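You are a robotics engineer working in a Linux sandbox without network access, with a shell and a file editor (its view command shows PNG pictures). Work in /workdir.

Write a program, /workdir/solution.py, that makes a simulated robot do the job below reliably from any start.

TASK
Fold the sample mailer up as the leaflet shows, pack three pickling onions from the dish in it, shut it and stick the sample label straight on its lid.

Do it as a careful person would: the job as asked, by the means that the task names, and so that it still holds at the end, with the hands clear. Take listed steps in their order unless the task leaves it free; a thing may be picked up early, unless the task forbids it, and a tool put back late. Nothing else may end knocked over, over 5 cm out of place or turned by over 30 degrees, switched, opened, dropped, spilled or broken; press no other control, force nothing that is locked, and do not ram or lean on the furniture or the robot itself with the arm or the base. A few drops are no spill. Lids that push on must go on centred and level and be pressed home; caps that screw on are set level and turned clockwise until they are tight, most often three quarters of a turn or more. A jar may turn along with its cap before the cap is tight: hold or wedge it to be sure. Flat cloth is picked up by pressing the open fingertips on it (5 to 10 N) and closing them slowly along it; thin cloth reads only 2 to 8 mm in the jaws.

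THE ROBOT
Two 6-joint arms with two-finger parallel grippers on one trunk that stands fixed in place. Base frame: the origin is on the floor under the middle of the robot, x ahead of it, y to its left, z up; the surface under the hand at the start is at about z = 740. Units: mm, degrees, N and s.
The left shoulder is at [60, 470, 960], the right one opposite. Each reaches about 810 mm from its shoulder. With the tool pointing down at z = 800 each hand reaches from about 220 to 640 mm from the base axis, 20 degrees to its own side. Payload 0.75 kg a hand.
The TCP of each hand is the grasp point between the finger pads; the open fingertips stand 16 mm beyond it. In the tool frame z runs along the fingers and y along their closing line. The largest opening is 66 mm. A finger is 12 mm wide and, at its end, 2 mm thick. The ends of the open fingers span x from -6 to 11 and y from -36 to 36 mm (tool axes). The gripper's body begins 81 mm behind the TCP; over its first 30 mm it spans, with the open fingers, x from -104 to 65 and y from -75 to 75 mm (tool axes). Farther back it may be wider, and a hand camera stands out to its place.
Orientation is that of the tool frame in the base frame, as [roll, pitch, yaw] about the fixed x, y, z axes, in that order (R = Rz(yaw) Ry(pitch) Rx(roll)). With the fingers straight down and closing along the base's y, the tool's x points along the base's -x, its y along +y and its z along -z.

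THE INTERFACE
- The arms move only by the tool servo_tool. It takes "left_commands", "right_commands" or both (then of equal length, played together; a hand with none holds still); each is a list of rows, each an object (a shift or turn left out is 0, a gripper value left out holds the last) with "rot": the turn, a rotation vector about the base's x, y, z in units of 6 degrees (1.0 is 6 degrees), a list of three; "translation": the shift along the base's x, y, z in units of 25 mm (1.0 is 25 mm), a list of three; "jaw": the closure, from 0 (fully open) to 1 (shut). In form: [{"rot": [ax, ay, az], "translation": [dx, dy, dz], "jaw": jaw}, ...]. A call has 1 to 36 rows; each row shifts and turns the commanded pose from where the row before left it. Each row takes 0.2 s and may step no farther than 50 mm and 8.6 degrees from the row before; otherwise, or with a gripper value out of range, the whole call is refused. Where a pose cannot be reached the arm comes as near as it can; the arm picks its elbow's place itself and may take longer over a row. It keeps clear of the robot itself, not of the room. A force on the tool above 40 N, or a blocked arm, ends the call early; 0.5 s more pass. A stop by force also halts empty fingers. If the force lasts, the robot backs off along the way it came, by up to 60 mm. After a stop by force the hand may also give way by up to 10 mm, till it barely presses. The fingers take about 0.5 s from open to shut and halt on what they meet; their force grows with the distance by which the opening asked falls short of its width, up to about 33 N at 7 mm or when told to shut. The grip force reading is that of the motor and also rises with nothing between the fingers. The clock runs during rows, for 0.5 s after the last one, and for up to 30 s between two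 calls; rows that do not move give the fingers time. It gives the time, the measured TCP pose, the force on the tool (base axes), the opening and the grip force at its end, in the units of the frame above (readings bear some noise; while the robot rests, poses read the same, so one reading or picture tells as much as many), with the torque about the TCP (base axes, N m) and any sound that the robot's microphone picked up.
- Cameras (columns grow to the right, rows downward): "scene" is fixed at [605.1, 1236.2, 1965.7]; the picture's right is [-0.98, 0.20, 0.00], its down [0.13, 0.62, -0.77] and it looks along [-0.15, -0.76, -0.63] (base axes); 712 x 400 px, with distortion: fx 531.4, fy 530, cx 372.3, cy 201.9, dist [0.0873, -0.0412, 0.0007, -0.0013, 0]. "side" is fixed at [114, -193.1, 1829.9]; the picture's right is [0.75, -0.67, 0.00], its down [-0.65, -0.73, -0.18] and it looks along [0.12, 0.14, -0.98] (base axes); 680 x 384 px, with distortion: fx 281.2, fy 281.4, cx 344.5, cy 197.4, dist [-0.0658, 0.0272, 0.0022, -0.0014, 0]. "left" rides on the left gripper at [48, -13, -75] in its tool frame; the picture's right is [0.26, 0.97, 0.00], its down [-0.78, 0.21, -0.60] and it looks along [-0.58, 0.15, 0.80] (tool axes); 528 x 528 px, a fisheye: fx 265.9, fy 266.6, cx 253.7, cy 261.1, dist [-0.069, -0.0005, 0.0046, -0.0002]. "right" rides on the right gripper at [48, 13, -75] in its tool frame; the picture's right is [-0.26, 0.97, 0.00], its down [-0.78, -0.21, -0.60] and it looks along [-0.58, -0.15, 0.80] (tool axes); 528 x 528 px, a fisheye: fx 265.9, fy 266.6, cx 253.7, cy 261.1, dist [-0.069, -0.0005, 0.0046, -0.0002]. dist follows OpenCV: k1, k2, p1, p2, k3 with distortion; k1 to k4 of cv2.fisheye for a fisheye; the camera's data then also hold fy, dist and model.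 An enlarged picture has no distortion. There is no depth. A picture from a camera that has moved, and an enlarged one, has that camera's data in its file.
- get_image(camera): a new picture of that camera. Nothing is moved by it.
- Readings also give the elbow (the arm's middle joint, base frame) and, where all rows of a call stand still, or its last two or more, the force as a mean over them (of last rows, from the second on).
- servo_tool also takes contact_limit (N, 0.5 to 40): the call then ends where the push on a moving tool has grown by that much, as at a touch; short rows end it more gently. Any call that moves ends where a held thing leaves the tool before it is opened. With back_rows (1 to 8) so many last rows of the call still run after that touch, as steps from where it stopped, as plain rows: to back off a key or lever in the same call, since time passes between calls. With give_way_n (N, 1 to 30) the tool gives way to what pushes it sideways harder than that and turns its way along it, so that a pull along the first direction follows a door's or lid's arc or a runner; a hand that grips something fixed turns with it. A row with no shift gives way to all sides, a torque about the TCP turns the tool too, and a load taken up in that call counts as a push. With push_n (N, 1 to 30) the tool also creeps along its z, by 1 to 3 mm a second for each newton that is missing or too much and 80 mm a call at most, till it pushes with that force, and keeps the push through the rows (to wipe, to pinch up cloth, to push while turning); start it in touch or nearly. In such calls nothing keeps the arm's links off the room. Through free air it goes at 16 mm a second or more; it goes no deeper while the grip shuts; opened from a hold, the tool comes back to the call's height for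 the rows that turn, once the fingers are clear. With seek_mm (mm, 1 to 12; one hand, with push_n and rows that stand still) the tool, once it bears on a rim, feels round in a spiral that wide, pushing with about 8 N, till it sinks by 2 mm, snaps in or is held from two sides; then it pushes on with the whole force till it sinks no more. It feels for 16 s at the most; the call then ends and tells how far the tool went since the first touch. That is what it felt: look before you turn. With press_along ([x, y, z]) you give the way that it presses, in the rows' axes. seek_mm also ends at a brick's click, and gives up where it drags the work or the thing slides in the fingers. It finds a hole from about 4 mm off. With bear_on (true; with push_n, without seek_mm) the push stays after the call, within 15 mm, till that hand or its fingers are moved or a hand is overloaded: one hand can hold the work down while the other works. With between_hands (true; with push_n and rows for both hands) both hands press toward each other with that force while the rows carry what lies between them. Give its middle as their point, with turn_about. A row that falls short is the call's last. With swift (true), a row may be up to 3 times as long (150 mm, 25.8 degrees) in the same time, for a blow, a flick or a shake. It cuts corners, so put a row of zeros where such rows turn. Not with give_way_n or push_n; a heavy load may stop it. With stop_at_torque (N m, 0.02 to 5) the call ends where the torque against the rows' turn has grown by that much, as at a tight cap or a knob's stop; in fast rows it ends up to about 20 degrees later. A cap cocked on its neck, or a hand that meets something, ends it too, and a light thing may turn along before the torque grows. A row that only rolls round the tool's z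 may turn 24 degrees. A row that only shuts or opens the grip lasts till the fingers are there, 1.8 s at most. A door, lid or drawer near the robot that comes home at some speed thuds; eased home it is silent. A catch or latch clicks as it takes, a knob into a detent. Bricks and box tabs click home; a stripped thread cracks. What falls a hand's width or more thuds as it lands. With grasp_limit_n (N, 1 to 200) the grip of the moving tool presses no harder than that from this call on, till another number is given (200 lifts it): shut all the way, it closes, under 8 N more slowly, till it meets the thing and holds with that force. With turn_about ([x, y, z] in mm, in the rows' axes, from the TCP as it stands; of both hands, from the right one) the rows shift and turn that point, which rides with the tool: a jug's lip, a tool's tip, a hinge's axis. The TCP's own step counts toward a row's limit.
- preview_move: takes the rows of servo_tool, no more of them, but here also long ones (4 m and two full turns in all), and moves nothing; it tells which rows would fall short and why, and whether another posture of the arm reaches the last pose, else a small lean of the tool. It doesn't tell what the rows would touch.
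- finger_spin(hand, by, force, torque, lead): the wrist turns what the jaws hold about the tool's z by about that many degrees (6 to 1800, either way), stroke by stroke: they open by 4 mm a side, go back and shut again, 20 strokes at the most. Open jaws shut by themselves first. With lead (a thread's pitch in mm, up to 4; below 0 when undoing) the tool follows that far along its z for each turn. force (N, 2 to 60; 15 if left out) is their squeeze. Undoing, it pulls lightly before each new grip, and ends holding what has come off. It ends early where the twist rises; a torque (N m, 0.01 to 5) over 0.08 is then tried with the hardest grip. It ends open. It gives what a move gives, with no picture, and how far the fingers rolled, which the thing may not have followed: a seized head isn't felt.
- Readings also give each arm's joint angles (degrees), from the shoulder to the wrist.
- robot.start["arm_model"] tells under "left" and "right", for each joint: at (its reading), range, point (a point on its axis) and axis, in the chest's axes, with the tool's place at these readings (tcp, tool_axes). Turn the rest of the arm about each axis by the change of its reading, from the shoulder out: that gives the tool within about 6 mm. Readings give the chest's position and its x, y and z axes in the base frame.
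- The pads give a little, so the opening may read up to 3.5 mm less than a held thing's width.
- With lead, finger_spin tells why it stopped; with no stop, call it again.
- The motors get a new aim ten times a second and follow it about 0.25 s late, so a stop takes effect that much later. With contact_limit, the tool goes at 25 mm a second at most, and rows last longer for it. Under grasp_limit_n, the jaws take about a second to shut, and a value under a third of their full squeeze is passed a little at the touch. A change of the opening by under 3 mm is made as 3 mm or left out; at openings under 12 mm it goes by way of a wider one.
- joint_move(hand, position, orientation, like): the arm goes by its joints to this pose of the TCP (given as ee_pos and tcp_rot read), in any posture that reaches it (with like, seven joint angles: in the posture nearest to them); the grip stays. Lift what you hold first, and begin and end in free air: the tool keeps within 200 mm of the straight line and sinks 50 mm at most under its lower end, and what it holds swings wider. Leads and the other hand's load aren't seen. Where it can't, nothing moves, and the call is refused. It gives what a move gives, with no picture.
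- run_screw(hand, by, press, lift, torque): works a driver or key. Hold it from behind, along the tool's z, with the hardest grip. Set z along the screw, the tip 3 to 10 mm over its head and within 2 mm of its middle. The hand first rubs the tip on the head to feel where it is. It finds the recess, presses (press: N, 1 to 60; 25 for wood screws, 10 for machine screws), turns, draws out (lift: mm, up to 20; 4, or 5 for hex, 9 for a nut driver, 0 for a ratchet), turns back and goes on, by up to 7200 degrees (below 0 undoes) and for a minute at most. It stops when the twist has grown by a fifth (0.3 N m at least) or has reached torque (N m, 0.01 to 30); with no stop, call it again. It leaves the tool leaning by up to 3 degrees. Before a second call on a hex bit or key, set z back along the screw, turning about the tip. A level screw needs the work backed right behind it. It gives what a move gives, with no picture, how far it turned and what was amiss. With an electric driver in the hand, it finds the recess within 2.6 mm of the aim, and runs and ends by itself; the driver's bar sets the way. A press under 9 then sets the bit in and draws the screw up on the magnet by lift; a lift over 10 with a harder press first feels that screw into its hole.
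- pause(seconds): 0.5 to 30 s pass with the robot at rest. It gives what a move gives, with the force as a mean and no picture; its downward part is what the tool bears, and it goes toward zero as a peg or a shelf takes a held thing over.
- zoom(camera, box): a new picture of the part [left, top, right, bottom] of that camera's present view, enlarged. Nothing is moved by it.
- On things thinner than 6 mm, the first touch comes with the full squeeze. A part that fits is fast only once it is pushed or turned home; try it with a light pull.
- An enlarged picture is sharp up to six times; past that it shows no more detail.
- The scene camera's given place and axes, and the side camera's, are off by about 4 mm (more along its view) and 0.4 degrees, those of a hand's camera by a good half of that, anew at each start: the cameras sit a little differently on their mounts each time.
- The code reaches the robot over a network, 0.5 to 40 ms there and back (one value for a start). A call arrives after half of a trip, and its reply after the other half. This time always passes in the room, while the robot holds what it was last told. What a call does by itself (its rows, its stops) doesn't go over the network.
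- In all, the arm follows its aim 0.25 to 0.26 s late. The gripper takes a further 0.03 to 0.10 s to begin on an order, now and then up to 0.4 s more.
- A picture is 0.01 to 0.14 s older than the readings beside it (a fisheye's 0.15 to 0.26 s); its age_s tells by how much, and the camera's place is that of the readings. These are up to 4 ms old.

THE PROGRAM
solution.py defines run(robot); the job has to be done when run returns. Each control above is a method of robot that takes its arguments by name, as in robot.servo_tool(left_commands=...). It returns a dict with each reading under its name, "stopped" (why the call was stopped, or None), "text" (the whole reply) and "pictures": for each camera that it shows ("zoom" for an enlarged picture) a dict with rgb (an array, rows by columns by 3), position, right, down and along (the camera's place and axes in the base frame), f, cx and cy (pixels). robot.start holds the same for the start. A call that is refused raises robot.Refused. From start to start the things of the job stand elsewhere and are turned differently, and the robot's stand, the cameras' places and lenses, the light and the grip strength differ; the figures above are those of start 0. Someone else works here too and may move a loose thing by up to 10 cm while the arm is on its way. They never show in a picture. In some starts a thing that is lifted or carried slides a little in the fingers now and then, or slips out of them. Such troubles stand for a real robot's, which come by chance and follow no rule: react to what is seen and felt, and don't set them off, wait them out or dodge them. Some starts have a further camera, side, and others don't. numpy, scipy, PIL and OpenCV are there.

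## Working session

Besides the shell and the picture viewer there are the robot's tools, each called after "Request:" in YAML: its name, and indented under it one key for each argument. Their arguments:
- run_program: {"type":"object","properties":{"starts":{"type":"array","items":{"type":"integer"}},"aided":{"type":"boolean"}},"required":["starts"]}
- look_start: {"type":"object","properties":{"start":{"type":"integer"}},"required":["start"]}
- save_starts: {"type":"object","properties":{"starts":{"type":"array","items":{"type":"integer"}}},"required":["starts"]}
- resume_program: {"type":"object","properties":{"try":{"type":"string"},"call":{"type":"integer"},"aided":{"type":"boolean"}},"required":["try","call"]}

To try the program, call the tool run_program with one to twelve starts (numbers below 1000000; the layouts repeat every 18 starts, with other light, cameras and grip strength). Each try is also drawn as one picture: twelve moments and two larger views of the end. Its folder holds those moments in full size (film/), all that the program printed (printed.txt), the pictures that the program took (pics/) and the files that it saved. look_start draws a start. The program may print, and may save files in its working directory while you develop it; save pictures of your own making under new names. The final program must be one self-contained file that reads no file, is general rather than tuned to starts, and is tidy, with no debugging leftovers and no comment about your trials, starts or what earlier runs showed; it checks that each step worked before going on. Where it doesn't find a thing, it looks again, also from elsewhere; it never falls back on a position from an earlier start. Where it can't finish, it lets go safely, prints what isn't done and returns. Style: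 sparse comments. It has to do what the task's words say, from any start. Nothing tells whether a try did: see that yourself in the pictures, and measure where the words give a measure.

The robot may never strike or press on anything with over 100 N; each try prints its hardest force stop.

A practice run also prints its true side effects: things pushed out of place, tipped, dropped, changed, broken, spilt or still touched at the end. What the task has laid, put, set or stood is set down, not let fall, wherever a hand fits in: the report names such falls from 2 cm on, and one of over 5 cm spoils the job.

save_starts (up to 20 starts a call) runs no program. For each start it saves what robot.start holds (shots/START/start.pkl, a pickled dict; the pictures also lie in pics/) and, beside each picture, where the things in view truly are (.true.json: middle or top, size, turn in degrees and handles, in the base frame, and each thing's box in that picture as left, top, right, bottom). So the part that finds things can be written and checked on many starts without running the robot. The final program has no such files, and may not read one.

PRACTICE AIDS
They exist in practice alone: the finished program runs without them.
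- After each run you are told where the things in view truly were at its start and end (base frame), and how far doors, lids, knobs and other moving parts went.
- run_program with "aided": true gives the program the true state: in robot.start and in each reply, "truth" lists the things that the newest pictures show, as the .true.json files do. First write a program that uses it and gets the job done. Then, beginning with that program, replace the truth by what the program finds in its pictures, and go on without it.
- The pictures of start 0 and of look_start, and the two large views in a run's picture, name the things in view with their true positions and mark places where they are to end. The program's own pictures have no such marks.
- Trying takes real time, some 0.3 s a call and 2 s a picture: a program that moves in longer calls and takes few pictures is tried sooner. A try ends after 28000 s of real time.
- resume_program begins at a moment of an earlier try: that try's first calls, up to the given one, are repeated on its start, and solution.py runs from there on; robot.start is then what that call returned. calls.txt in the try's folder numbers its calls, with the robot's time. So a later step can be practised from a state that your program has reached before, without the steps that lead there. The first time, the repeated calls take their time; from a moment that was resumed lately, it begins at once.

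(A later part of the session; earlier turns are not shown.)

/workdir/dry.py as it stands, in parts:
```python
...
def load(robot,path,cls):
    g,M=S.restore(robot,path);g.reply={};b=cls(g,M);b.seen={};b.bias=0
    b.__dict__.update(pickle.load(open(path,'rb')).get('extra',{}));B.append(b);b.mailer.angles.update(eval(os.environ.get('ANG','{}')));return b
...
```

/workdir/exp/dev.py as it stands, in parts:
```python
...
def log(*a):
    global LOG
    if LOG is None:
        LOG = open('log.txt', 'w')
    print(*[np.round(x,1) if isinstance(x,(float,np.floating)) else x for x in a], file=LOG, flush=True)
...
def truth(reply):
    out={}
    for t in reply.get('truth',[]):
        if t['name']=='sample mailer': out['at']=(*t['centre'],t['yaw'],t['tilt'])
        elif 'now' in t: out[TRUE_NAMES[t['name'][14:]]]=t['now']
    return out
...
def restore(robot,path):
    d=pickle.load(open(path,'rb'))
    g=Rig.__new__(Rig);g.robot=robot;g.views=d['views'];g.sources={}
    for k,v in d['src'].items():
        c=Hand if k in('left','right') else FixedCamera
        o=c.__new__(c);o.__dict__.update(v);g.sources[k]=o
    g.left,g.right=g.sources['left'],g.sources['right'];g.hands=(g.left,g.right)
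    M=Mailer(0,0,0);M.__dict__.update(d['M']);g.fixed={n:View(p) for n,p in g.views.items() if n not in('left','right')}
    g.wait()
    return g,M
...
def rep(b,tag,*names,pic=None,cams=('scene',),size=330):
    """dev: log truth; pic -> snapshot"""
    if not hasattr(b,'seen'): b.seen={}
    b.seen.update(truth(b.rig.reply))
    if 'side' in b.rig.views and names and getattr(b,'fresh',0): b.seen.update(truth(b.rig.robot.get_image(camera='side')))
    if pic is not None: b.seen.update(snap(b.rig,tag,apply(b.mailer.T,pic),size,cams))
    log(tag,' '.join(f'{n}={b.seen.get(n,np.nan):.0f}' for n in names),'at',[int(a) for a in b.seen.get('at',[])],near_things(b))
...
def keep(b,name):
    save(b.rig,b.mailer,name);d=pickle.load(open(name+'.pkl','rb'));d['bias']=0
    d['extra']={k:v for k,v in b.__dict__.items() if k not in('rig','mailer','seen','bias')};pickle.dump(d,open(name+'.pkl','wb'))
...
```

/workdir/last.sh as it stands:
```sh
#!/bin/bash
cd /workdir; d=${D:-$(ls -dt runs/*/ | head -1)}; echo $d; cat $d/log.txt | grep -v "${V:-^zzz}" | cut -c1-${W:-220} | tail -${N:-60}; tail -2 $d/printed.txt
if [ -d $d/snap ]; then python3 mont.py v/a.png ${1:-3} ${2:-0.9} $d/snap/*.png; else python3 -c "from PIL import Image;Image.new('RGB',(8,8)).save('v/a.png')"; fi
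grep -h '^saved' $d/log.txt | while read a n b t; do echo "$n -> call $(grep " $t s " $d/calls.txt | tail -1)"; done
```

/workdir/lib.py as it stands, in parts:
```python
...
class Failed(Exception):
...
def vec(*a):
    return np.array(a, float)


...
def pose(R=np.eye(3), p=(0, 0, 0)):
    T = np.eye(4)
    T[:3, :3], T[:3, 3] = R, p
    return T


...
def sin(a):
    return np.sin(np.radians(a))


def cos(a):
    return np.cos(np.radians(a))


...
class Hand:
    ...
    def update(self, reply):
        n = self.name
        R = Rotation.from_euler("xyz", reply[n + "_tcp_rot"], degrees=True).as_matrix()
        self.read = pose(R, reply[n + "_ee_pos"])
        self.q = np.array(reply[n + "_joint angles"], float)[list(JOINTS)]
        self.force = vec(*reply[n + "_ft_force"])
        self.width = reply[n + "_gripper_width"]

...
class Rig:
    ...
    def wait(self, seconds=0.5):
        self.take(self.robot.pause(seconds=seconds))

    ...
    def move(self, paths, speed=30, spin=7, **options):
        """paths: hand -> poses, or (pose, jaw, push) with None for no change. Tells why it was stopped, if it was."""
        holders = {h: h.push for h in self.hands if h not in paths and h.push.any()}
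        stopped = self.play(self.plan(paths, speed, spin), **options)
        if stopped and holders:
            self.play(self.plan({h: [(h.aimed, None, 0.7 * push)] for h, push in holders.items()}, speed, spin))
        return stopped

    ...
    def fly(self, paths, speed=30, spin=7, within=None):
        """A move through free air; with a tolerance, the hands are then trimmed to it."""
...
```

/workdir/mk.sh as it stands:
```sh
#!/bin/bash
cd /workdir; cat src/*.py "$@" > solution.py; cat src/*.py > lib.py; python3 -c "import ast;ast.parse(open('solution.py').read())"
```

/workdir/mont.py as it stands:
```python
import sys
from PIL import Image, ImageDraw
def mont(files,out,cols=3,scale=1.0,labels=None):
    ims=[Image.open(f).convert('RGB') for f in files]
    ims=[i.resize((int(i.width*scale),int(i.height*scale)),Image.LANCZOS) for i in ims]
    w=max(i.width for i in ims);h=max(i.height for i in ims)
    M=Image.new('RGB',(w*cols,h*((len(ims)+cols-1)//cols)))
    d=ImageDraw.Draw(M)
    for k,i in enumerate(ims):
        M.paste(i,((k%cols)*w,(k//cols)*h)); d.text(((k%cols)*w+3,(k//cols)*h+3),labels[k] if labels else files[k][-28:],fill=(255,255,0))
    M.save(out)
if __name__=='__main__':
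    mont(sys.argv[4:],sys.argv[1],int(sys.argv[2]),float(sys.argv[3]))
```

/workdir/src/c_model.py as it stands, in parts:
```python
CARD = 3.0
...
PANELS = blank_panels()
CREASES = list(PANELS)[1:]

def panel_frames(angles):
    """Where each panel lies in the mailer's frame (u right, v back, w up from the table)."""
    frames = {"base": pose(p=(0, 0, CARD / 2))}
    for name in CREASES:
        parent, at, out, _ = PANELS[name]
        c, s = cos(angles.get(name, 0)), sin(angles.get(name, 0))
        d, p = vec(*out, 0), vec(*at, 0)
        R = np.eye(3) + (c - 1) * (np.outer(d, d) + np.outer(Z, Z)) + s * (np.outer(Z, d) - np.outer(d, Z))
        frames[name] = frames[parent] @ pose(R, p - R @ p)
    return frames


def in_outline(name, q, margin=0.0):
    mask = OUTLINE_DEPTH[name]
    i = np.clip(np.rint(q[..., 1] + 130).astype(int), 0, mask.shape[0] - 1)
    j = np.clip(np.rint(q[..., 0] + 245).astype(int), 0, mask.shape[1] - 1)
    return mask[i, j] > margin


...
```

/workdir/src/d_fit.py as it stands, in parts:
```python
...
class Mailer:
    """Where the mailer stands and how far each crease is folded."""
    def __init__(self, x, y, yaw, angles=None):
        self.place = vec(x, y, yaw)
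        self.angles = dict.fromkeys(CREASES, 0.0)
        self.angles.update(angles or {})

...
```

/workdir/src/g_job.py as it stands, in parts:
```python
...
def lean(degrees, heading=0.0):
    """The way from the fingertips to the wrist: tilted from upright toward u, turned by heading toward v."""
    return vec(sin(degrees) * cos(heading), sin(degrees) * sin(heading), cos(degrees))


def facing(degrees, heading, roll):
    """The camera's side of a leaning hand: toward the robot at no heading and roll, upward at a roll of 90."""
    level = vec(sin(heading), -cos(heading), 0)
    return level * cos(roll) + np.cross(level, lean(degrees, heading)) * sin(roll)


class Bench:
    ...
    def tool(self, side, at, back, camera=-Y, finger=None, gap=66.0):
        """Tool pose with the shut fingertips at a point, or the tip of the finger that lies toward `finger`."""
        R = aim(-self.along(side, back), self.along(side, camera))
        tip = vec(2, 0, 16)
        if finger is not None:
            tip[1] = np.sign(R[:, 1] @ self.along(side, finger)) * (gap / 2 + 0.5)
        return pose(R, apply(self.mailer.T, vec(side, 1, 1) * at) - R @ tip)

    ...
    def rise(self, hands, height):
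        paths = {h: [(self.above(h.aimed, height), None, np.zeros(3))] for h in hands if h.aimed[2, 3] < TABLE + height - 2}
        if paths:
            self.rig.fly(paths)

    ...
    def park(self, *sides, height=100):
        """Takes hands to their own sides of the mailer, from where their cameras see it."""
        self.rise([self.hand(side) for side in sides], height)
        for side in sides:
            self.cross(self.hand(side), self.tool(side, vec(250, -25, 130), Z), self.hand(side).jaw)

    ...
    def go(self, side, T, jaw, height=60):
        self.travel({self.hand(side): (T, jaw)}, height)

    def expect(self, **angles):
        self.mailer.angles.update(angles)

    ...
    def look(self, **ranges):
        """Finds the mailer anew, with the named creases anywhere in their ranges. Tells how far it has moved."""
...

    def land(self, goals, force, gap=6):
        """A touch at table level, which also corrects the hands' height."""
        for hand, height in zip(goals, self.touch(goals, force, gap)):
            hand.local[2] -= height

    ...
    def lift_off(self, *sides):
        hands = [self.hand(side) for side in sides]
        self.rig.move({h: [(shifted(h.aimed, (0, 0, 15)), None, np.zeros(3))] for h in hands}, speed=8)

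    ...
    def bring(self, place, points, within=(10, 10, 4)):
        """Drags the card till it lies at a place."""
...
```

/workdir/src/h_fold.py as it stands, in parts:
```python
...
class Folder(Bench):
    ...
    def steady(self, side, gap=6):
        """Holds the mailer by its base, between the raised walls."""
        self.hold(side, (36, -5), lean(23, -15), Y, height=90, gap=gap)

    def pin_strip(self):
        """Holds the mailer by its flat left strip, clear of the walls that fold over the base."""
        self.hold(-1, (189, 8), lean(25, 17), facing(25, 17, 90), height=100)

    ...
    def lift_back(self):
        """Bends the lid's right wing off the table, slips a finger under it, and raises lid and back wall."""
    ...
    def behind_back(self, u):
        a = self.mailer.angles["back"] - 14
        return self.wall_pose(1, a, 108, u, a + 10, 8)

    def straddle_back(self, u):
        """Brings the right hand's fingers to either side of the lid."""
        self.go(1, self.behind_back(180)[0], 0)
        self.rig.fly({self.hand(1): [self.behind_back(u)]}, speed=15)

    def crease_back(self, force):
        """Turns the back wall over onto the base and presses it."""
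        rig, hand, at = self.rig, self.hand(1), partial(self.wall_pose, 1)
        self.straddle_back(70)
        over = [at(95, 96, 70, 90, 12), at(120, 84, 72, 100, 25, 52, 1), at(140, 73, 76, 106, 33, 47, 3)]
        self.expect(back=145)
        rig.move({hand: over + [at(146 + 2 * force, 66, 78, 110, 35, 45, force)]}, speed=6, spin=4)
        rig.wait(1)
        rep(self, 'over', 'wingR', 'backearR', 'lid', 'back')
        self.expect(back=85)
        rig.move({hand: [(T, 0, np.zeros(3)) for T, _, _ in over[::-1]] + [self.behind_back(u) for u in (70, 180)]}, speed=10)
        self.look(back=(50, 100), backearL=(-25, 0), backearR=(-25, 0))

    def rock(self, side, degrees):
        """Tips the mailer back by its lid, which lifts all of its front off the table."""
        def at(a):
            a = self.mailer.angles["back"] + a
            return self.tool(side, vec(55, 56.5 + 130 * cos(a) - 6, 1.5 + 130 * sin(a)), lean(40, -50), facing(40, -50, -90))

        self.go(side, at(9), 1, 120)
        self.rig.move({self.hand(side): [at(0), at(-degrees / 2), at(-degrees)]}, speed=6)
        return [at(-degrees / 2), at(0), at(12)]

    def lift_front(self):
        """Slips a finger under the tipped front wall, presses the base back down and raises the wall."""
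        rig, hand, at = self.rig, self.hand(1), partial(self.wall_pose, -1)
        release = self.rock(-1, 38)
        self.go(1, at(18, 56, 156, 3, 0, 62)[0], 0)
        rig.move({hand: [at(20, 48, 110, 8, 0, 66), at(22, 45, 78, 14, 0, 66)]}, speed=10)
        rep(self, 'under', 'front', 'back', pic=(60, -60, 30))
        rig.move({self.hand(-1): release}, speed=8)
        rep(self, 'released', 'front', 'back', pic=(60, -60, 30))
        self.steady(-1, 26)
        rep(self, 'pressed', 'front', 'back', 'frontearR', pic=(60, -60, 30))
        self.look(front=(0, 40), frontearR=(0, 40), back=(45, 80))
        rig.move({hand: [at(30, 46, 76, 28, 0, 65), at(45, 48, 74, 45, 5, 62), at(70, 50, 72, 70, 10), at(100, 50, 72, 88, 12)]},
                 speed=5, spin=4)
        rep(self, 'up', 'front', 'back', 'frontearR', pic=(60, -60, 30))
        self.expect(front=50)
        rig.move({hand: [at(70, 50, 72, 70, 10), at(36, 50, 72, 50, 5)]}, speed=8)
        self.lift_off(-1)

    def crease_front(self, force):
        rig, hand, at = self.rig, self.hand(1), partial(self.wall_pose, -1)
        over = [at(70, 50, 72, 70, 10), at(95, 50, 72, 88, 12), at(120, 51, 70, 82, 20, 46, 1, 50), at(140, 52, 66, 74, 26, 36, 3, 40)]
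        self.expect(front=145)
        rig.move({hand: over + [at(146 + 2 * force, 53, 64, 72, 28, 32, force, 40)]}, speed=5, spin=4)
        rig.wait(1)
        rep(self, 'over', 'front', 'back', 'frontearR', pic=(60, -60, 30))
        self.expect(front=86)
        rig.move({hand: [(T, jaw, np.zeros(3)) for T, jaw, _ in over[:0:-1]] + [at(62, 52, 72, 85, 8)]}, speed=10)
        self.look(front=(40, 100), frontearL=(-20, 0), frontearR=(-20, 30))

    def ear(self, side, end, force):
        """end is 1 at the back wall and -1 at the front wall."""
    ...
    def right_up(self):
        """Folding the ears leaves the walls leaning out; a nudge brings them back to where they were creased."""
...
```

```bash
cd /workdir && V=touch W=170 N=70 ./last.sh 3 0.75
```

```text
runs/098_start7/
look1 bring [300 -37 -88] err [ 3.6 -1.1 -0.5] sup 668
    edge err [ 4.4  1.3 -0.7] w 65.9 g 1.4 [295, -35, 742, -88, 0] 
    seat err [ 1.6 -0.9 -1.2] w 51.4 g 3.5 [295, -35, 742, -88, 0] 
    top 44 True err [ 7.3 -0.2 -7. ] w 44.8 g 2.9 [295, -35, 742, -88, 0] wingR=24
look2 lift_back [298 -34 -88] err [ 4.6 -0.7  0.2] sup 517 wingR=8/7~1
look3 lift_back [296 -30 -88] err [ 3.7 -0.7 -0.5] sup 556 back=37/37~0
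look4 run [296 -31 -88] err [ 3.5 -1.  -0.7] sup 468
STOP stopped in row 4 (right hand): the force on the tool passed its limit 
over wingR=7 backearR=-17 lid=0 back=37 at [290, -30, 741, -88, 0] 
look5 crease_back [293 -31 -88] err [ 4.  -1.  -0.4] sup 294 back=79/nan~0 backearR=-4/-5~2 backearL=-6/-5~2
STOP stopped in row 29 (right hand): the force on the tool passed its limit
over wingR=7 backearR=-20 lid=0 back=37 at [289, -30, 741, -88, 0] 
look6 crease_back [293 -31 -89] err [ 3.5 -1.3 -0.5] sup 283 back=82/nan~0 backearR=-6/-7~2 backearL=-8/-7~2
look7 bring [395 -28 -89] err [ 3.  -0.6 -0.1] sup 530
saved s4 t 203.9
under front=0 back=68 at [440, 5, 768, -99, 27] l:rail-tuck 3 r:table 12
released front=0 back=68 at [440, 6, 768, -99, 27] r:table 11
pressed front=0 back=69 frontearR=1 at [437, 4, 742, -100, 0] r:table 11
look8 lift_front [ 441    2 -100] err [ 3.9 -2.1  0.1] sup 494 front=-1/0~1 back=69/69~0 frontearR=1/1~2 outerL=0/6
up front=0 back=69 frontearR=1 at [437, 4, 742, -100, 0] 
look9 run [ 440    4 -100] err [ 2.6 -1.5  0.2] sup 454 front=7/0~1 frontearR=-1/1~8 innerL=0/14
over front=0 back=69 frontearR=1 at [438, 5, 744, -99, 2] 
look10 crease_front [442   2 -99] err [ 2.9 -1.7  0.3] sup 481 front=5/0~1 frontearR=1/1~3 innerL=0/14 frontearL=2/1~2
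over front=0 back=69 frontearR=1 at [441, 4, 741, -98, 0] 
look11 crease_front [445   2 -98] err [ 2.8 -1.9 -0.6] sup 493 front=2/0~1 frontearR=0/1~3 innerL=0/17 frontearL=-1/1~2
look12 run [446   2 -96] err [ 4.2 -2.  -0.5] sup 513 innerL=0/7
saved s6 t 311.7
frontearL frontearL=1 front=0 back=69 at [442, 4, 741, -96, 0] l:rail-innerL 10
look13 ear [446   2 -97] err [ 3.5 -1.6 -0.5] sup 507 front=-1/0~1 innerL=0/7 frontearL=-1/1~3
backearL backearL=26 front=0 back=95 at [442, 3, 741, -96, 0] l:rail-wingL 6 r:cam-wingR 1
look14 ear [440   4 -93] err [ 3.5 -1.4  0.1] sup 260 back=77/83~1 innerL=0/8 backearL=21/14~3 wingL=0/-17
frontearR frontearR=1 front=0 back=81 at [437, 1, 741, -93, 0] 
look15 ear [441   0 -93] err [ 3.5 -1.2  0.2] sup 448 front=-0/0~1 frontearR=1/1~2 backearL=21/14
backearR backearR=148 front=0 back=78 at [437, 1, 741, -93, 0] 
look16 ear [441   0 -93] err [ 3.9 -1.2  0.2] sup 413 back=72/72~0 backearR=83/80~2 backearL=20/14
STOP stopped in row 5 (right hand): the force on the tool passed its limit 
    raise Failed(f"a hand met something on its way: {stopped}")
<run_path>.Failed: a hand met something on its way: stopped in row 5 (right hand): the force on the tool passed its limit at 40 N (the readings are from after the stop); the commanded pose is now the measured one
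s4 -> call 166 203.9 s zoom
s6 -> call 246 311.7 s zoom
```

```bash
cd /workdir && ls runs/098_start7/snap runs/098_start7/film; python3 mont.py v/a.png 2 1 runs/098_start7/snap/00[12]*.png; sed -n 166,180p runs/098_start7/calls.txt
```

```text
runs/098_start7/film:
00_0s.png
01_24s.png
02_47s.png
03_65s.png
04_90s.png
05_121s.png
06_156s.png
07_198s.png
08_244s.png
09_288s.png
10_356s.png
11_430s.png

runs/098_start7/snap:
001_under_scene.png
002_released_scene.png
003_pressed_scene.png
004_up_scene.png
005_over_scene.png
006_over_scene.png
166 203.9 s zoom
167 204.0 s zoom
168 204.0 s get_image
169 204.0 s get_image
170 206.5 s servo_tool
171 207.5 s servo_tool
172 208.4 s servo_tool
173 209.3 s servo_tool
174 213.9 s servo_tool
175 217.6 s servo_tool
176 218.6 s servo_tool
177 219.5 s servo_tool
178 220.4 s servo_tool
179 222.8 s servo_tool
180 222.8 s zoom
```

View /workdir/v/a.png

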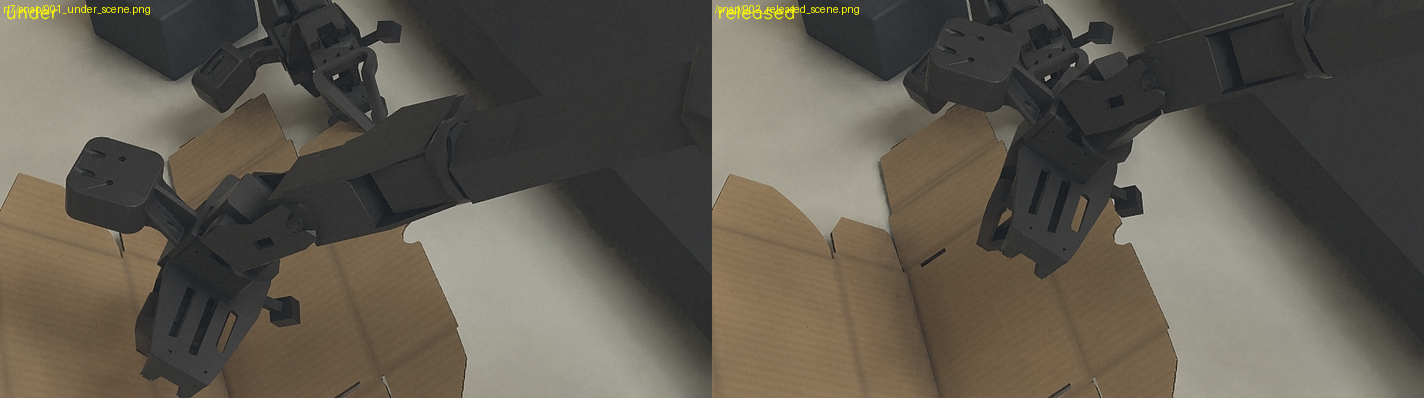

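```bash
cd /workdir && python3 - <<'E'
s=open('src/c_model.py').read()
a=s.index('def panel_frames(');b=s.index('def in_outline(')
s=s[:a]+'''def hinge(at, out, angle):
    c, s, d, p = cos(angle), sin(angle), vec(*out, 0), vec(*at, 0)
    R = np.eye(3) + (c - 1) * (np.outer(d, d) + np.outer(Z, Z)) + s * (np.outer(Z, d) - np.outer(d, Z))
    return pose(R, p - R @ p)


def panel_frames(angles):
    """Where each panel lies in the mailer's frame (u right, v back, w up). "tilt" lifts all before the back wall."""
    tilt = angles.get("tilt", 0)
    frames = {"base": pose(p=(0, 0, CARD / 2)) @ hinge((0, 56.5), (0, -1), tilt)}
    for name in CREASES:
        parent, at, out, _ = PANELS[name]
        frames[name] = frames[parent] @ hinge(at, out, angles.get(name, 0) + tilt * (name == "back"))
    return frames


'''+s[b:]
open('src/c_model.py','w').write(s)
s=open('src/d_fit.py').read()
s=s.replace('dict.fromkeys(CREASES, 0.0)','dict.fromkeys(CREASES + ["tilt"], 0.0)')
open('src/d_fit.py','w').write(s)

s=open('src/g_job.py').read()
s=s.replace('''    def land(self''','''    def bear(self, hand, steps):
        """Goes on step by step till the hand pushes as hard as it safely can."""
        for step in steps:
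            stopped = self.rig.move({hand: [step]}, speed=4)
            log("   touch bear", hand.force, np.linalg.norm(hand.force), (hand.T - hand.aimed)[:3, 3])
            if stopped or np.linalg.norm(hand.force) > 28:
                return

    def land(self''')
open('src/g_job.py','w').write(s)

s=open('src/h_fold.py').read()
s=s.replace("def crease_back(self, force):","def crease_back(self):").replace("def crease_front(self, force):","def crease_front(self):")
s=s.replace('''        rig.move({hand: over + [at(146 + 2 * force, 66, 78, 110, 35, 45, force)]}, speed=6, spin=4)
        rig.wait(1)
''','''        rig.move({hand: over}, speed=6, spin=4)
        self.bear(hand, [at(a, 68, 76, 106, 35, 46, 5) for a in np.arange(146, 174, 2.5)])
''')
a=s.index('    def rock(');b=s.index('    def lift_front(')
s=s[:a]+'''    def rock(self):
        """Tips the mailer back by its lid, which lifts all of its front off the table. Tells the way back."""
        rig, hand = self.rig, self.hand(-1)

        def at(a):
            return self.tool(-1, vec(55, 50.5 + 130 * cos(a), 1.5 + 130 * sin(a)), lean(40, -50), facing(40, -50, -90))

        first = self.mailer.angles["back"]
        self.go(-1, at(first + 9), 1, 120)
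        a = first - 16
        for _ in range(5):
            rig.move({hand: [at(a)]}, speed=5)
            self.expect(back=a - 4)
            self.look(tilt=(0, 28), back=(a - 14, a + 7))
            if 12.5 < self.mailer.angles["tilt"] < 21:
                return [at(a + 12), at(first + 12)]
            a = max(a + self.mailer.angles["tilt"] - 17, 25)
        raise Failed("the mailer won't tip back")

'''+s[b:]
s=s.replace("self.rock(-1, 38)","self.rock()")
s=s.replace('''        self.steady(-1, 26)
''','''        self.expect(back=self.mailer.angles["back"] + self.mailer.angles["tilt"], tilt=0)
        self.steady(-1, 26)
''')
a=s.index('        over = [at(70, 50, 72, 70, 10)');b=s.index("        rep(self, 'over', 'front'")
s=s[:a]+'''        over = [at(70, 50, 72, 70, 10), at(95, 50, 72, 88, 12), at(120, 51, 62, 84, 14, 54, 1, 50), at(140, 52, 50, 78, 14, 49, 3, 40)]
        self.expect(front=145)
        rig.move({hand: over}, speed=5, spin=4)
        self.bear(hand, [at(a, 53, 48, 76, 14, 48, 5, 40) for a in np.arange(147, 178, 3)])
'''+s[b:]
open('src/h_fold.py','w').write(s)
s=open('exp/dev.py').read()
s=s.replace("M=Mailer(0,0,0);M.__dict__.update(d['M']);","M=Mailer(0,0,0);M.__dict__.update(d['M']);M.angles.setdefault('tilt',0.0);")
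s=s.replace("out['at']=(*t['centre'],t['yaw'],t['tilt'])","out['at']=(*t['centre'],t['yaw'],t['tilt']);out['tilt']=t['tilt']")
open('exp/dev.py','w').write(s)
E
cat > exp/e27.py <<'E'

def need(ok):
    if not ok and not globals().get('DRY'): raise Failed('dev check')
def run(robot):
    b=load(robot,'/workdir/runs/090_start7/s0.pkl',Folder);g=b.rig;L,R=g.hands;A=lambda n:b.mailer.angles[n]
    b.bring((295,-30,-90),(112,88));b.lift_back();b.pin_strip();b.look()
    b.crease_back()
    b.lift_off(-1);b.bring((380,-30,-90),(150,-5));keep(b,'s4')
    b.lift_front();b.pin_strip();b.look(front=(20,70),frontearR=(0,30));need(A('front')>25)
    for f in (8,11):
        b.crease_front()
        if A('front')>84: break
    b.rise([R],120);b.lift_off(-1);b.park(-1,1);b.look();keep(b,'s6');need(A('front')>75)
    b.steady(1);b.ear(-1,-1,3);b.ear(-1,1,3);b.lift_off(1);b.park(-1,1)
    b.steady(-1);b.ear(1,-1,3);b.ear(1,1,3);b.right_up();b.lift_off(-1);b.park(1,-1);b.look();keep(b,'s7')
E
./mk.sh exp/dev.py exp/e27.py; SYNC="dict(tilt=15)" LIM=5 python3 dry.py | grep -A5 '!\|FAIL' | grep -v "r:fing-[a-zA-Z]* -*[0-9]*$"
```

```text
  ! lift_front>rock 1158 l:fing-lid -7, l:fing-tuck -5
  ! ear 1204 l:fing-frontearL -6
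  ! ear 1200 l:fing-backearL 2
  ! ear 1204 l:fing-frontearL -1, l:fing-backearL -2
  ! ear 1210 l:fing-backearL -7
  ! steady>hold>land 1082 l:fing-frontearL -1
```

Request:
resume_program:
  try: "090_start7"
  call: 25
  aided: true

```text
start 7: the program crashed; ended at 205 s after 157 calls; force stops 0; side effects: ship box lid is still touched; picture: runs/099_start7/film.png
truly, at the start (base frame, mm): sample mailer middle [338.0, -23.0, 741.0], turned -60.0 degrees; pickling onion middle [272.0, 278.0, 764.0], turned -90.0 degrees; sample mailer inside top [341.0, -21.0, 743.0], turned -60.0 degrees; pickling onion middle [348.0, 272.0, 765.0], turned -90.0 degrees; pickling onion middle [424.0, 277.0, 763.0], turned -90.0 degrees; sample label middle [338.0, -425.0, 815.0], turned -69.0 degrees; sample mailer front wall middle [261.0, -67.0, 741.0], turned to 0.0 degrees (shut 90.0, open 0.0); sample mailer right outer wall middle [403.0, -136.0, 741.0], turned to -0.0 degrees (shut 90.0, open 0.0); sample mailer right front ear middle [322.0, -170.0, 741.0], turned to -0.0 degrees (shut 90.0, open 0.0); dish middle [348.0, 277.0, 749.0], turned -90.0 degrees; sample mailer right wall top middle [421.0, -167.0, 741.0], turned to 0.0 degrees (shut 90.0, open 0.0); sample mailer left back ear middle [353.0, 125.0, 741.0], turned to 0.0 degrees (shut 90.0, open 0.0); sample mailer left lid wing middle [435.0, 162.0, 741.0], turned to 0.0 degrees (shut 90.0, open 0.0); sample mailer back wall middle [415.0, 22.0, 741.0], turned to -0.0 degrees (shut 90.0, open 0.0); sample mailer right back ear middle [473.0, -83.0, 741.0], turned to 0.0 degrees (shut 90.0, open 0.0); sample mailer right inner wall middle [439.0, -198.0, 741.0], turned to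 0.0 degrees (shut 90.0, open 0.0)
truly, at the end (base frame, mm): sample mailer middle [488.0, -10.0, 742.0], turned -124.0 degrees; pickling onion middle [272.0, 278.0, 764.0], turned -90.0 degrees; sample mailer inside top [491.0, -13.0, 743.0], turned -124.0 degrees; pickling onion middle [348.0, 272.0, 765.0], turned -90.0 degrees; pickling onion middle [424.0, 277.0, 763.0], turned -90.0 degrees; sample label middle [338.0, -425.0, 815.0], turned -69.0 degrees; sample mailer left lid wing middle [626.0, 31.0, 856.0], turned to 0.2 degrees (shut 90.0, open 0.0); sample mailer left back ear middle [615.0, 48.0, 769.0], turned to -17.9 degrees (shut 90.0, open 0.0); sample mailer lid middle [565.0, -61.0, 856.0], turned to 0.1 degrees (shut 90.0, open 0.0); sample mailer back wall middle [543.0, -47.0, 773.0], turned to 72.7 degrees (shut 90.0, open 0.0); sample mailer left outer wall middle [560.0, 99.0, 742.0], turned to 0.1 degrees (shut 90.0, open 0.0); sample mailer tuck flap middle [586.0, -75.0, 936.0], turned to -0.2 degrees (shut 90.0, open 0.0); sample mailer left wall top middle [580.0, 129.0, 742.0], turned to 0.7 degrees (shut 90.0, open 0.0); mailer leaflet middle [733.0, -35.0, 873.0], turned -96.0 degrees; label feeder middle [374.0, -411.0, 777.0], turned -69.0 degrees; sample mailer left inner wall middle [600.0, 158.0, 742.0], turned to 0.1 degrees (shut 90.0, open 0.0)
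truly, parts that move: sample mailer front wall turns from 90 (shut) to 0 (open) degrees: 0 at the start, 0 to 0.1 on the way, 0.1 at the end; sample mailer right outer wall turns from 90 (shut) to 0 (open) degrees: -0 at the start, -0.1 to -0 on the way, -0 at the end; sample mailer right front ear turns from 90 (shut) to 0 (open) degrees: -0 at the start, -0 to 0.1 on the way, 0.1 at the end; sample mailer right wall top turns from 90 (shut) to 0 (open) degrees: 0 at the start, 0 to 0.8 on the way, 0.8 at the end; sample mailer left back ear turns from 90 (shut) to 0 (open) degrees: 0 at the start, -51.2 to 0.1 on the way, -17.9 at the end; sample mailer left lid wing turns from 90 (shut) to 0 (open) degrees: 0 at the start, 0 to 0.2 on the way, 0.2 at the end; sample mailer back wall turns from 90 (shut) to 0 (open) degrees: -0 at the start, -0 to 90.5 on the way, 72.7 at the end; sample mailer right back ear turns from 90 (shut) to 0 (open) degrees: 0 at the start, -51.2 to 0 on the way, -25.4 at the end
Traceback (most recent call last):
  File "solution.py", line 1450, in run
    b.lift_front();b.pin_strip();b.look(front=(20,70),frontearR=(0,30));need(A('front')>25)
    ~~~~~~~~~~~~^^
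  File "solution.py", line 1158, in lift_front
    release = self.rock()
  File "solution.py", line 1147, in rock
    rig.move({hand: [at(a)]}, speed=5)
    ~~~~~~~~^^^^^^^^^^^^^^^^^^^^^^^^^^
  File "solution.py", line 797, in move
    stopped = self.play(self.plan(paths, speed, spin), **options)
                        ~~~~~~~~~^^^^^^^^^^^^^^^^^^^^
  File "solution.py", line 773, in plan
    raise OutOfReach(f"the {hand.name} hand can't reach {np.round(target[:3, 3])} ({np.round(q[hand])})")
<run_path>.OutOfReach: the left hand can't reach [604.  -0. 825.] ([ 38.  67.  31.  17.  45. -27.])
```

```bash
cd /workdir && V='touch [lrp]' W=170 N=90 ./last.sh 3 0.75
```

```text
runs/099_start7/
look1 bring [299 -36 -89] err [ 3.  -0.4 -0.3] sup 685
    edge err [ 4.5  0.2 -0. ] w 65.9 g 1.2 [294, -34, 742, -89, 0] 
    seat err [-0.1 -2.1  0.5] w 53.3 g 3.8 [295, -34, 742, -89, 0] 
    top 31 False err [-11.4  -7.6   1.6] w 0.0 g 13.3 [295, -34, 742, -88, 0] wingR=2
look2 lift_back [298 -33 -88] err [ 4.4 -0.4 -0.2] sup 525 wingR=3/2~1
look3 lift_back [297 -31 -88] err [ 3.6 -1.   0. ] sup 537 back=37/37~0 wingR=4/9
look4 run [297 -32 -88] err [ 4.1 -1.1 -0.1] sup 456 wingR=4/9
   touch bear [-3.1 -5.1 15.9] 17.0 [0.  2.2 4.7]
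   touch bear [ 4.3 -1.4 14.6] 15.3 [0.4 2.5 5.4]
   touch bear [ 4.3 -0.3 16. ] 16.6 [1.  2.6 6.1]
   touch bear [ 3.8  0.  16.6] 17.0 [1.7 2.6 7.6]
   touch bear [ 2.3 -1.8 19.7] 19.9 [2.2 3.1 8.7]
   touch bear [ 2.6 -2.8 21.3] 21.6 [2.5 3.2 9.7]
   touch bear [ 1.1 -3.8 24.8] 25.1 [ 3.   3.8 11.2]
   touch bear [ 1.  -3.6 26.1] 26.4 [ 3.5  4.3 12.4]
   touch bear [ 0.7 -3.1 26.9] 27.1 [ 3.5  4.9 13.5]
   touch bear [-1.1 -5.4 28.2] 28.7 [ 3.2  4.5 13.8]
over wingR=-3 backearR=-51 lid=-0 back=37 at [293, -31, 741, -88, 0] 
look5 crease_back [296 -32 -88] err [ 2.7 -1.1 -0.2] sup 334 back=89/nan~0 backearR=-27/-25~1 backearL=-25/-25~2
look6 bring [388 -30 -89] err [ 3.1 -0.6 -0.5] sup 575
saved s4 t 188.2
look7 rock [396 -28 -90] err [ 2.8 -1.7  0. ] sup 499 back=73/74~0 tilt=-0/0~1
look8 rock [ 430  -15 -102] err [ 3.7 -0.9 -0.3] sup 390 back=57/73~1 backearL=-25/-18 tilt=0/0~1
look9 rock [ 492  -12 -124] err [ 3.7 -1.6  0.3] sup 404 back=47/73~1 backearL=-25/-18 tilt=-0/0~1
    raise OutOfReach(f"the {hand.name} hand can't reach {np.round(target[:3, 3])} ({np.round(q[hand])})")
<run_path>.OutOfReach: the left hand can't reach [604.  -0. 825.] ([ 38.  67.  31.  17.  45. -27.])
s4 -> call 162 188.2 s zoom
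```

```bash
cd /workdir && python3 - <<'E'
s=open('src/h_fold.py').read()
a=s.index('    def crease_back(');b=s.index('    def rock(')
s=s[:a]+'''    def crease_back(self, hard):
        """Turns the back wall over toward the base, and presses it if it is to stand upright."""
        rig, hand, at = self.rig, self.hand(1), partial(self.wall_pose, 1)
        self.straddle_back(70)
        over = [at(95, 96, 70, 90, 12), at(120, 84, 72, 100, 25, 52, 1), at(140 if hard else 130, 73, 76, 106, 33, 47, 2)]
        self.expect(back=130)
        rig.move({hand: over}, speed=6, spin=4)
        if hard:
            self.bear(hand, [at(a, 68, 76, 106, 35, 46, 5) for a in np.arange(150, 175, 3)])
        rep(self, 'over', 'wingR', 'backearR', 'lid', 'back')
        self.expect(back=85 if hard else 65)
        rig.move({hand: [(T, 0, np.zeros(3)) for T, _, _ in over[::-1]] + [self.behind_back(u) for u in (70, 180)]}, speed=10)
        self.look(back=(40, 100), backearL=(-30, 0), backearR=(-30, 0))

'''+s[b:]
s=s.replace("self.look(tilt=(0, 28), back=(a - 14, a + 7))","self.look(back=(a - 14, first), tilt=(0, 28))")
s=s.replace('''at(36, 50, 72, 50, 5)]}, speed=8)
''','''at(32, 50, 72, 45, 5), at(32, 85, 72, 45, 5)]}, speed=8)
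''')
s=s.replace('''        over = [at(70, 50, 72, 70, 10), at(95''','''        first = min(self.mailer.angles["front"] - 18, 62)
        self.go(1, at(first, 85, 72, first + 14, 5)[0], 0, 110)
        rig.fly({hand: [at(first, 50, 72, first + 14, 5)]}, speed=12)
        over = [at(70, 50, 72, 75, 10), at(95''')
s=s.replace("[at(62, 52, 72, 85, 8)]}, speed=10)","[at(66, r, 72, 80, 5) for r in (50, 90)]}, speed=10)")
s=s.replace("frontearL=(-20, 0), frontearR=(-20, 30))","frontearL=(-30, 0), frontearR=(-30, 10))")
open('src/h_fold.py','w').write(s)
s=open('exp/e27.py').read()
s=s.replace("    b.crease_back()\n","    b.crease_back(False)\n").replace("    for f in (8,11):","    b.crease_back(True);keep(b,'s5')\n    for f in (8,11):")
open('exp/e27.py','w').write(s)
E
./mk.sh exp/dev.py exp/e27.py; SYNC="dict(tilt=15)" LIM=5 python3 dry.py | grep -A5 '!\|FAIL' | grep -v "r:fing-[a-zA-Z]* -*[0-9]*$"
```

```text
  ! lift_front>rock 1159 l:fing-lid -7
  ! crease_front 1183 r:rail-wingR 3
  ! ear 1208 l:fing-frontearL -6
  ! ear 1208 l:fing-frontearL -1, l:fing-backearL -3
  ! ear 1214 l:fing-backearL -6
  ! steady>hold>land 1082 l:fing-frontearL -1
```

Request:
resume_program:
  try: "090_start7"
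  call: 25
  aided: true

```text
start 7: the program crashed; ended at 349 s after 266 calls; force stops 0; side effects: none; picture: runs/100_start7/film.png
truly, at the start (base frame, mm): sample mailer middle [338.0, -23.0, 741.0], turned -60.0 degrees; pickling onion middle [272.0, 278.0, 764.0], turned -90.0 degrees; sample mailer inside top [341.0, -21.0, 743.0], turned -60.0 degrees; pickling onion middle [348.0, 272.0, 765.0], turned -90.0 degrees; pickling onion middle [424.0, 277.0, 763.0], turned -90.0 degrees; sample label middle [338.0, -425.0, 815.0], turned -69.0 degrees; sample mailer front wall middle [261.0, -67.0, 741.0], turned to 0.0 degrees (shut 90.0, open 0.0); sample mailer right outer wall middle [403.0, -136.0, 741.0], turned to -0.0 degrees (shut 90.0, open 0.0); sample mailer right front ear middle [322.0, -170.0, 741.0], turned to -0.0 degrees (shut 90.0, open 0.0); dish middle [348.0, 277.0, 749.0], turned -90.0 degrees; sample mailer right wall top middle [421.0, -167.0, 741.0], turned to 0.0 degrees (shut 90.0, open 0.0); sample mailer left back ear middle [353.0, 125.0, 741.0], turned to 0.0 degrees (shut 90.0, open 0.0); sample mailer left lid wing middle [435.0, 162.0, 741.0], turned to 0.0 degrees (shut 90.0, open 0.0); sample mailer back wall middle [415.0, 22.0, 741.0], turned to -0.0 degrees (shut 90.0, open 0.0); sample mailer right back ear middle [473.0, -83.0, 741.0], turned to 0.0 degrees (shut 90.0, open 0.0); sample mailer right inner wall middle [439.0, -198.0, 741.0], turned to 0.0 degrees (shut 90.0, open 0.0)
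truly, at the end (base frame, mm): sample mailer middle [472.0, -3.0, 741.0], turned -65.0 degrees; pickling onion middle [272.0, 278.0, 764.0], turned -90.0 degrees; sample mailer inside top [476.0, -1.0, 743.0], turned -65.0 degrees; pickling onion middle [348.0, 273.0, 765.0], turned -90.0 degrees; pickling onion middle [424.0, 277.0, 763.0], turned -90.0 degrees; sample label middle [338.0, -425.0, 815.0], turned -69.0 degrees; sample mailer left inner wall middle [387.0, 180.0, 741.0], turned to 0.4 degrees (shut 90.0, open 0.0); sample mailer right inner wall middle [557.0, -186.0, 742.0], turned to -0.2 degrees (shut 90.0, open 0.0); dish middle [348.0, 277.0, 749.0], turned -90.0 degrees; sample mailer left wall top middle [402.0, 148.0, 742.0], turned to -0.4 degrees (shut 90.0, open 0.0); sample mailer right wall top middle [542.0, -154.0, 742.0], turned to 0.3 degrees (shut 90.0, open 0.0); sample mailer left lid wing middle [496.0, 130.0, 860.0], turned to 0.2 degrees (shut 90.0, open 0.0); sample mailer right lid wing middle [587.0, -72.0, 860.0], turned to 7.2 degrees (shut 90.0, open 0.0); sample mailer left front ear middle [352.0, 73.0, 765.0], turned to 1.2 degrees (shut 90.0, open 0.0); sample mailer right front ear middle [454.0, -144.0, 766.0], turned to 3.4 degrees (shut 90.0, open 0.0); sample mailer left outer wall middle [417.0, 116.0, 742.0], turned to 0.0 degrees (shut 90.0, open 0.0)
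truly, parts that move: sample mailer front wall turns from 90 (shut) to 0 (open) degrees: 0 at the start, 0 to 91.7 on the way, 48.9 at the end; sample mailer right outer wall turns from 90 (shut) to 0 (open) degrees: -0 at the start, -0.1 to 0.7 on the way, 0.4 at the end; sample mailer right front ear turns from 90 (shut) to 0 (open) degrees: -0 at the start, -0 to 16.2 on the way, 3.4 at the end; sample mailer right wall top turns from 90 (shut) to 0 (open) degrees: 0 at the start, 0 to 1 on the way, 0.3 at the end; sample mailer left back ear turns from 90 (shut) to 0 (open) degrees: 0 at the start, -31.3 to 0.2 on the way, -13.1 at the end; sample mailer left lid wing turns from 90 (shut) to 0 (open) degrees: 0 at the start, 0 to 0.2 on the way, 0.2 at the end; sample mailer back wall turns from 90 (shut) to 0 (open) degrees: -0 at the start, -0 to 91.5 on the way, 51.7 at the end; sample mailer right back ear turns from 90 (shut) to 0 (open) degrees: 0 at the start, -31.3 to 0 on the way, -13.1 at the end
Traceback (most recent call last):
  File "solution.py", line 1459, in run
    b.rise([R],120);b.lift_off(-1);b.park(-1,1);b.look();keep(b,'s6');need(A('front')>75)
                                                                      ~~~~^^^^^^^^^^^^^^^
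  File "solution.py", line 1448, in need
    if not ok and not globals().get('DRY'): raise Failed('dev check')
                                            ^^^^^^^^^^^^^^^^^^^^^^^^^
<run_path>.Failed: dev check
```

```bash
cd /workdir && V='touch [lrp]' W=170 N=90 ./last.sh 3 0.75
```

```text
runs/100_start7/
look1 bring [299 -38 -89] err [ 3.4 -1.2 -0.6] sup 684
    edge err [ 3.3  1.3 -0.2] w 65.9 g 1.1 [296, -38, 742, -88, 0] 
    seat err [1.5 0.3 0.1] w 55.1 g 3.8 [296, -37, 742, -88, 0] 
    top 46 True err [ 7.5  1.  -5.4] w 46.2 g 3.5 [296, -37, 742, -88, 0] wingR=26
look2 lift_back [299 -36 -88] err [ 4.7 -0.3  0.1] sup 518 wingR=10/8~1
look3 lift_back [297 -33 -88] err [ 4.2 -1.1 -0.7] sup 560 back=37/37~0
look4 run [298 -34 -88] err [ 3.8 -0.3  0.2] sup 480
over wingR=11 backearR=0 lid=0 back=37 at [293, -34, 742, -88, 0] 
look5 crease_back [296 -34 -88] err [ 3.3 -0.4 -0. ] sup 401 back=59/nan~0 backearR=-1/0~2 backearL=-1/0~3
look6 bring [389 -25 -89] err [ 3.1 -0.4  0. ] sup 645
saved s4 t 181.7
look7 rock [390 -26 -89] err [ 2.2 -0.9  0. ] sup 547 back=37/52~0 tilt=14/15~0
under front=0 back=52 at [388, -25, 757, -89, 15] r:table 12
released front=0 back=52 at [388, -25, 754, -89, 13] r:table 11
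pressed front=13 back=52 frontearR=16 at [387, -26, 746, -90, 2] r:table 10
look8 lift_front [392 -27 -90] err [ 5.2 -0.5  0.3] sup 325 front=11/13~2 back=52/52~0 frontearR=21/16~8
up front=92 back=52 frontearR=6 at [385, -24, 741, -91, 0] l:rail-frontearL 8
look9 run [388 -25 -91] err [ 3.1 -1.6 -0.2] sup 581 front=44/45~1 frontearR=9/6~2
   touch bear [-4.5 -5.4 18.4] 19.7 [3.5 2.4 9.3]
   touch bear [ 2.4 -1.9 19.7] 19.9 [ 4.1  2.9 10. ]
   touch bear [ 2.6 -3.3 20.6] 21.0 [ 4.7  3.1 11.6]
   touch bear [ 0.7 -5.  23. ] 23.5 [ 5.1  3.  13.3]
   touch bear [-0.4 -3.9 26.1] 26.4 [ 5.5  3.4 14.9]
   touch bear [-0.8 -5.6 28.1] 28.7 [ 6.   3.8 16.6]
over wingR=2 backearR=-31 lid=-0 back=52 at [385, -23, 741, -91, 0] 
look10 crease_back [388 -24 -91] err [ 3.  -0.7 -0.3] sup 531 back=83/nan~0 backearR=-14/-13~1 backearL=-14/-13~2
saved s5 t 281.8
   touch bear [-9.  -6.4  5.1] 12.2 [-2.3 -3.7 -6.6]
   touch bear [-7.4 -6.   5.4] 11.0 [-2.8 -3.3 -7.2]
   touch bear [-8.7 -5.3  5.9] 11.8 [-3.5 -3.2 -8. ]
   touch bear [-8.5 -5.1  5.7] 11.4 [-4.3 -3.1 -7.7]
   touch bear [-8.4 -5.3  5.3] 11.3 [-5.3 -2.6 -8.4]
   touch bear [-8.  -3.4  5.9] 10.5 [-5.4 -2.4 -9.4]
   touch bear [-8.2 -4.2  5.2] 10.6 [-5.  -1.7 -8.8]
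   touch bear [-7.9 -5.   8.2] 12.4 [-4.9 -1.8 -6.9]
   touch bear [-11.5 -10.   15.2] 21.5 [-4.5 -1.8 -4.2]
   touch bear [-12.9 -12.   19.4] 26.2 [-3.4 -1.4 -1.6]
   touch bear [-14.5 -15.   23.8] 31.6 [-2.8 -1.4  1.1]
over front=61 back=52 frontearR=4 at [431, -17, 742, -78, 0] r:rail-frontearR 2
look11 crease_front [434 -19 -78] err [ 3.  -1.7 -0.2] sup 519 front=45/46~1 frontearR=4/3~2 frontearL=0/1~2
   touch bear [-10.4  -7.3   5. ] 13.7 [-3.3 -4.8 -7.6]
   touch bear [-10.5  -7.1   5.5] 13.8 [-4.5 -4.2 -7. ]
   touch bear [-9.6 -7.4  5.9] 13.5 [-5.6 -4.5 -7.7]
   touch bear [-10.3  -6.6   6.1] 13.7 [-6.6 -4.4 -9.6]
   touch bear [-10.5  -6.8   4.9] 13.4 [ -6.   -3.3 -10.2]
   touch bear [-10.1  -5.8   5.3] 12.8 [-6.3 -2.6 -9.3]
   touch bear [-9.4 -6.1  5.3] 12.4 [-7.1 -2.6 -8.8]
   touch bear [-11.9  -8.7  10.3] 18.0 [-5.7 -2.1 -6.3]
   touch bear [-12.  -10.4  14. ] 21.2 [-4.7 -2.1 -3.9]
   touch bear [-11.1 -10.3  16.7] 22.5 [-3.7 -1.9 -1.4]
   touch bear [-15.4 -13.5  20.5] 29.0 [-2.8 -1.9  1.2]
over front=61 back=52 frontearR=2 at [473, -3, 742, -65, 0] r:rail-frontearR 3
look12 crease_front [477  -5 -65] err [ 3.  -1.8 -0.4] sup 460 front=48/49~1 frontearR=4/3~2 frontearL=0/1~2
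look13 run [476  -4 -65] err [ 4.1 -1.3 -0.1] sup 523
saved s6 t 348.9
                                            ^^^^^^^^^^^^^^^^^^^^^^^^^
<run_path>.Failed: dev check
s4 -> call 154 181.7 s zoom
s5 -> call 233 281.8 s zoom
s6 -> call 289 348.9 s zoom
```

```bash
cd /workdir && python3 mont.py v/a.png 2 1 runs/100_start7/snap/00[56]*.png; grep -A3 'look9\|up front' runs/100_start7/log.txt | cut -c1-150
```

```text
up front=92 back=52 frontearR=6 at [385, -24, 741, -91, 0] l:rail-frontearL 8
   touch left [ 5.2  1.8  0.1 -2.  -3.4 -3.6] xy [1.3 1. ] [-5.2  4.8  9.9]
   touch press 10 [array([ 2.8, -2.3, 16.8])]
   touch press 14 [array([ 3.4, -2.8, 20.7])]
--
look9 run [388 -25 -91] err [ 3.1 -1.6 -0.2] sup 581 front=44/45~1 frontearR=9/6~2
   touch bear [-4.5 -5.4 18.4] 19.7 [3.5 2.4 9.3]
   touch bear [ 2.4 -1.9 19.7] 19.9 [ 4.1  2.9 10. ]
   touch bear [ 2.6 -3.3 20.6] 21.0 [ 4.7  3.1 11.6]
```

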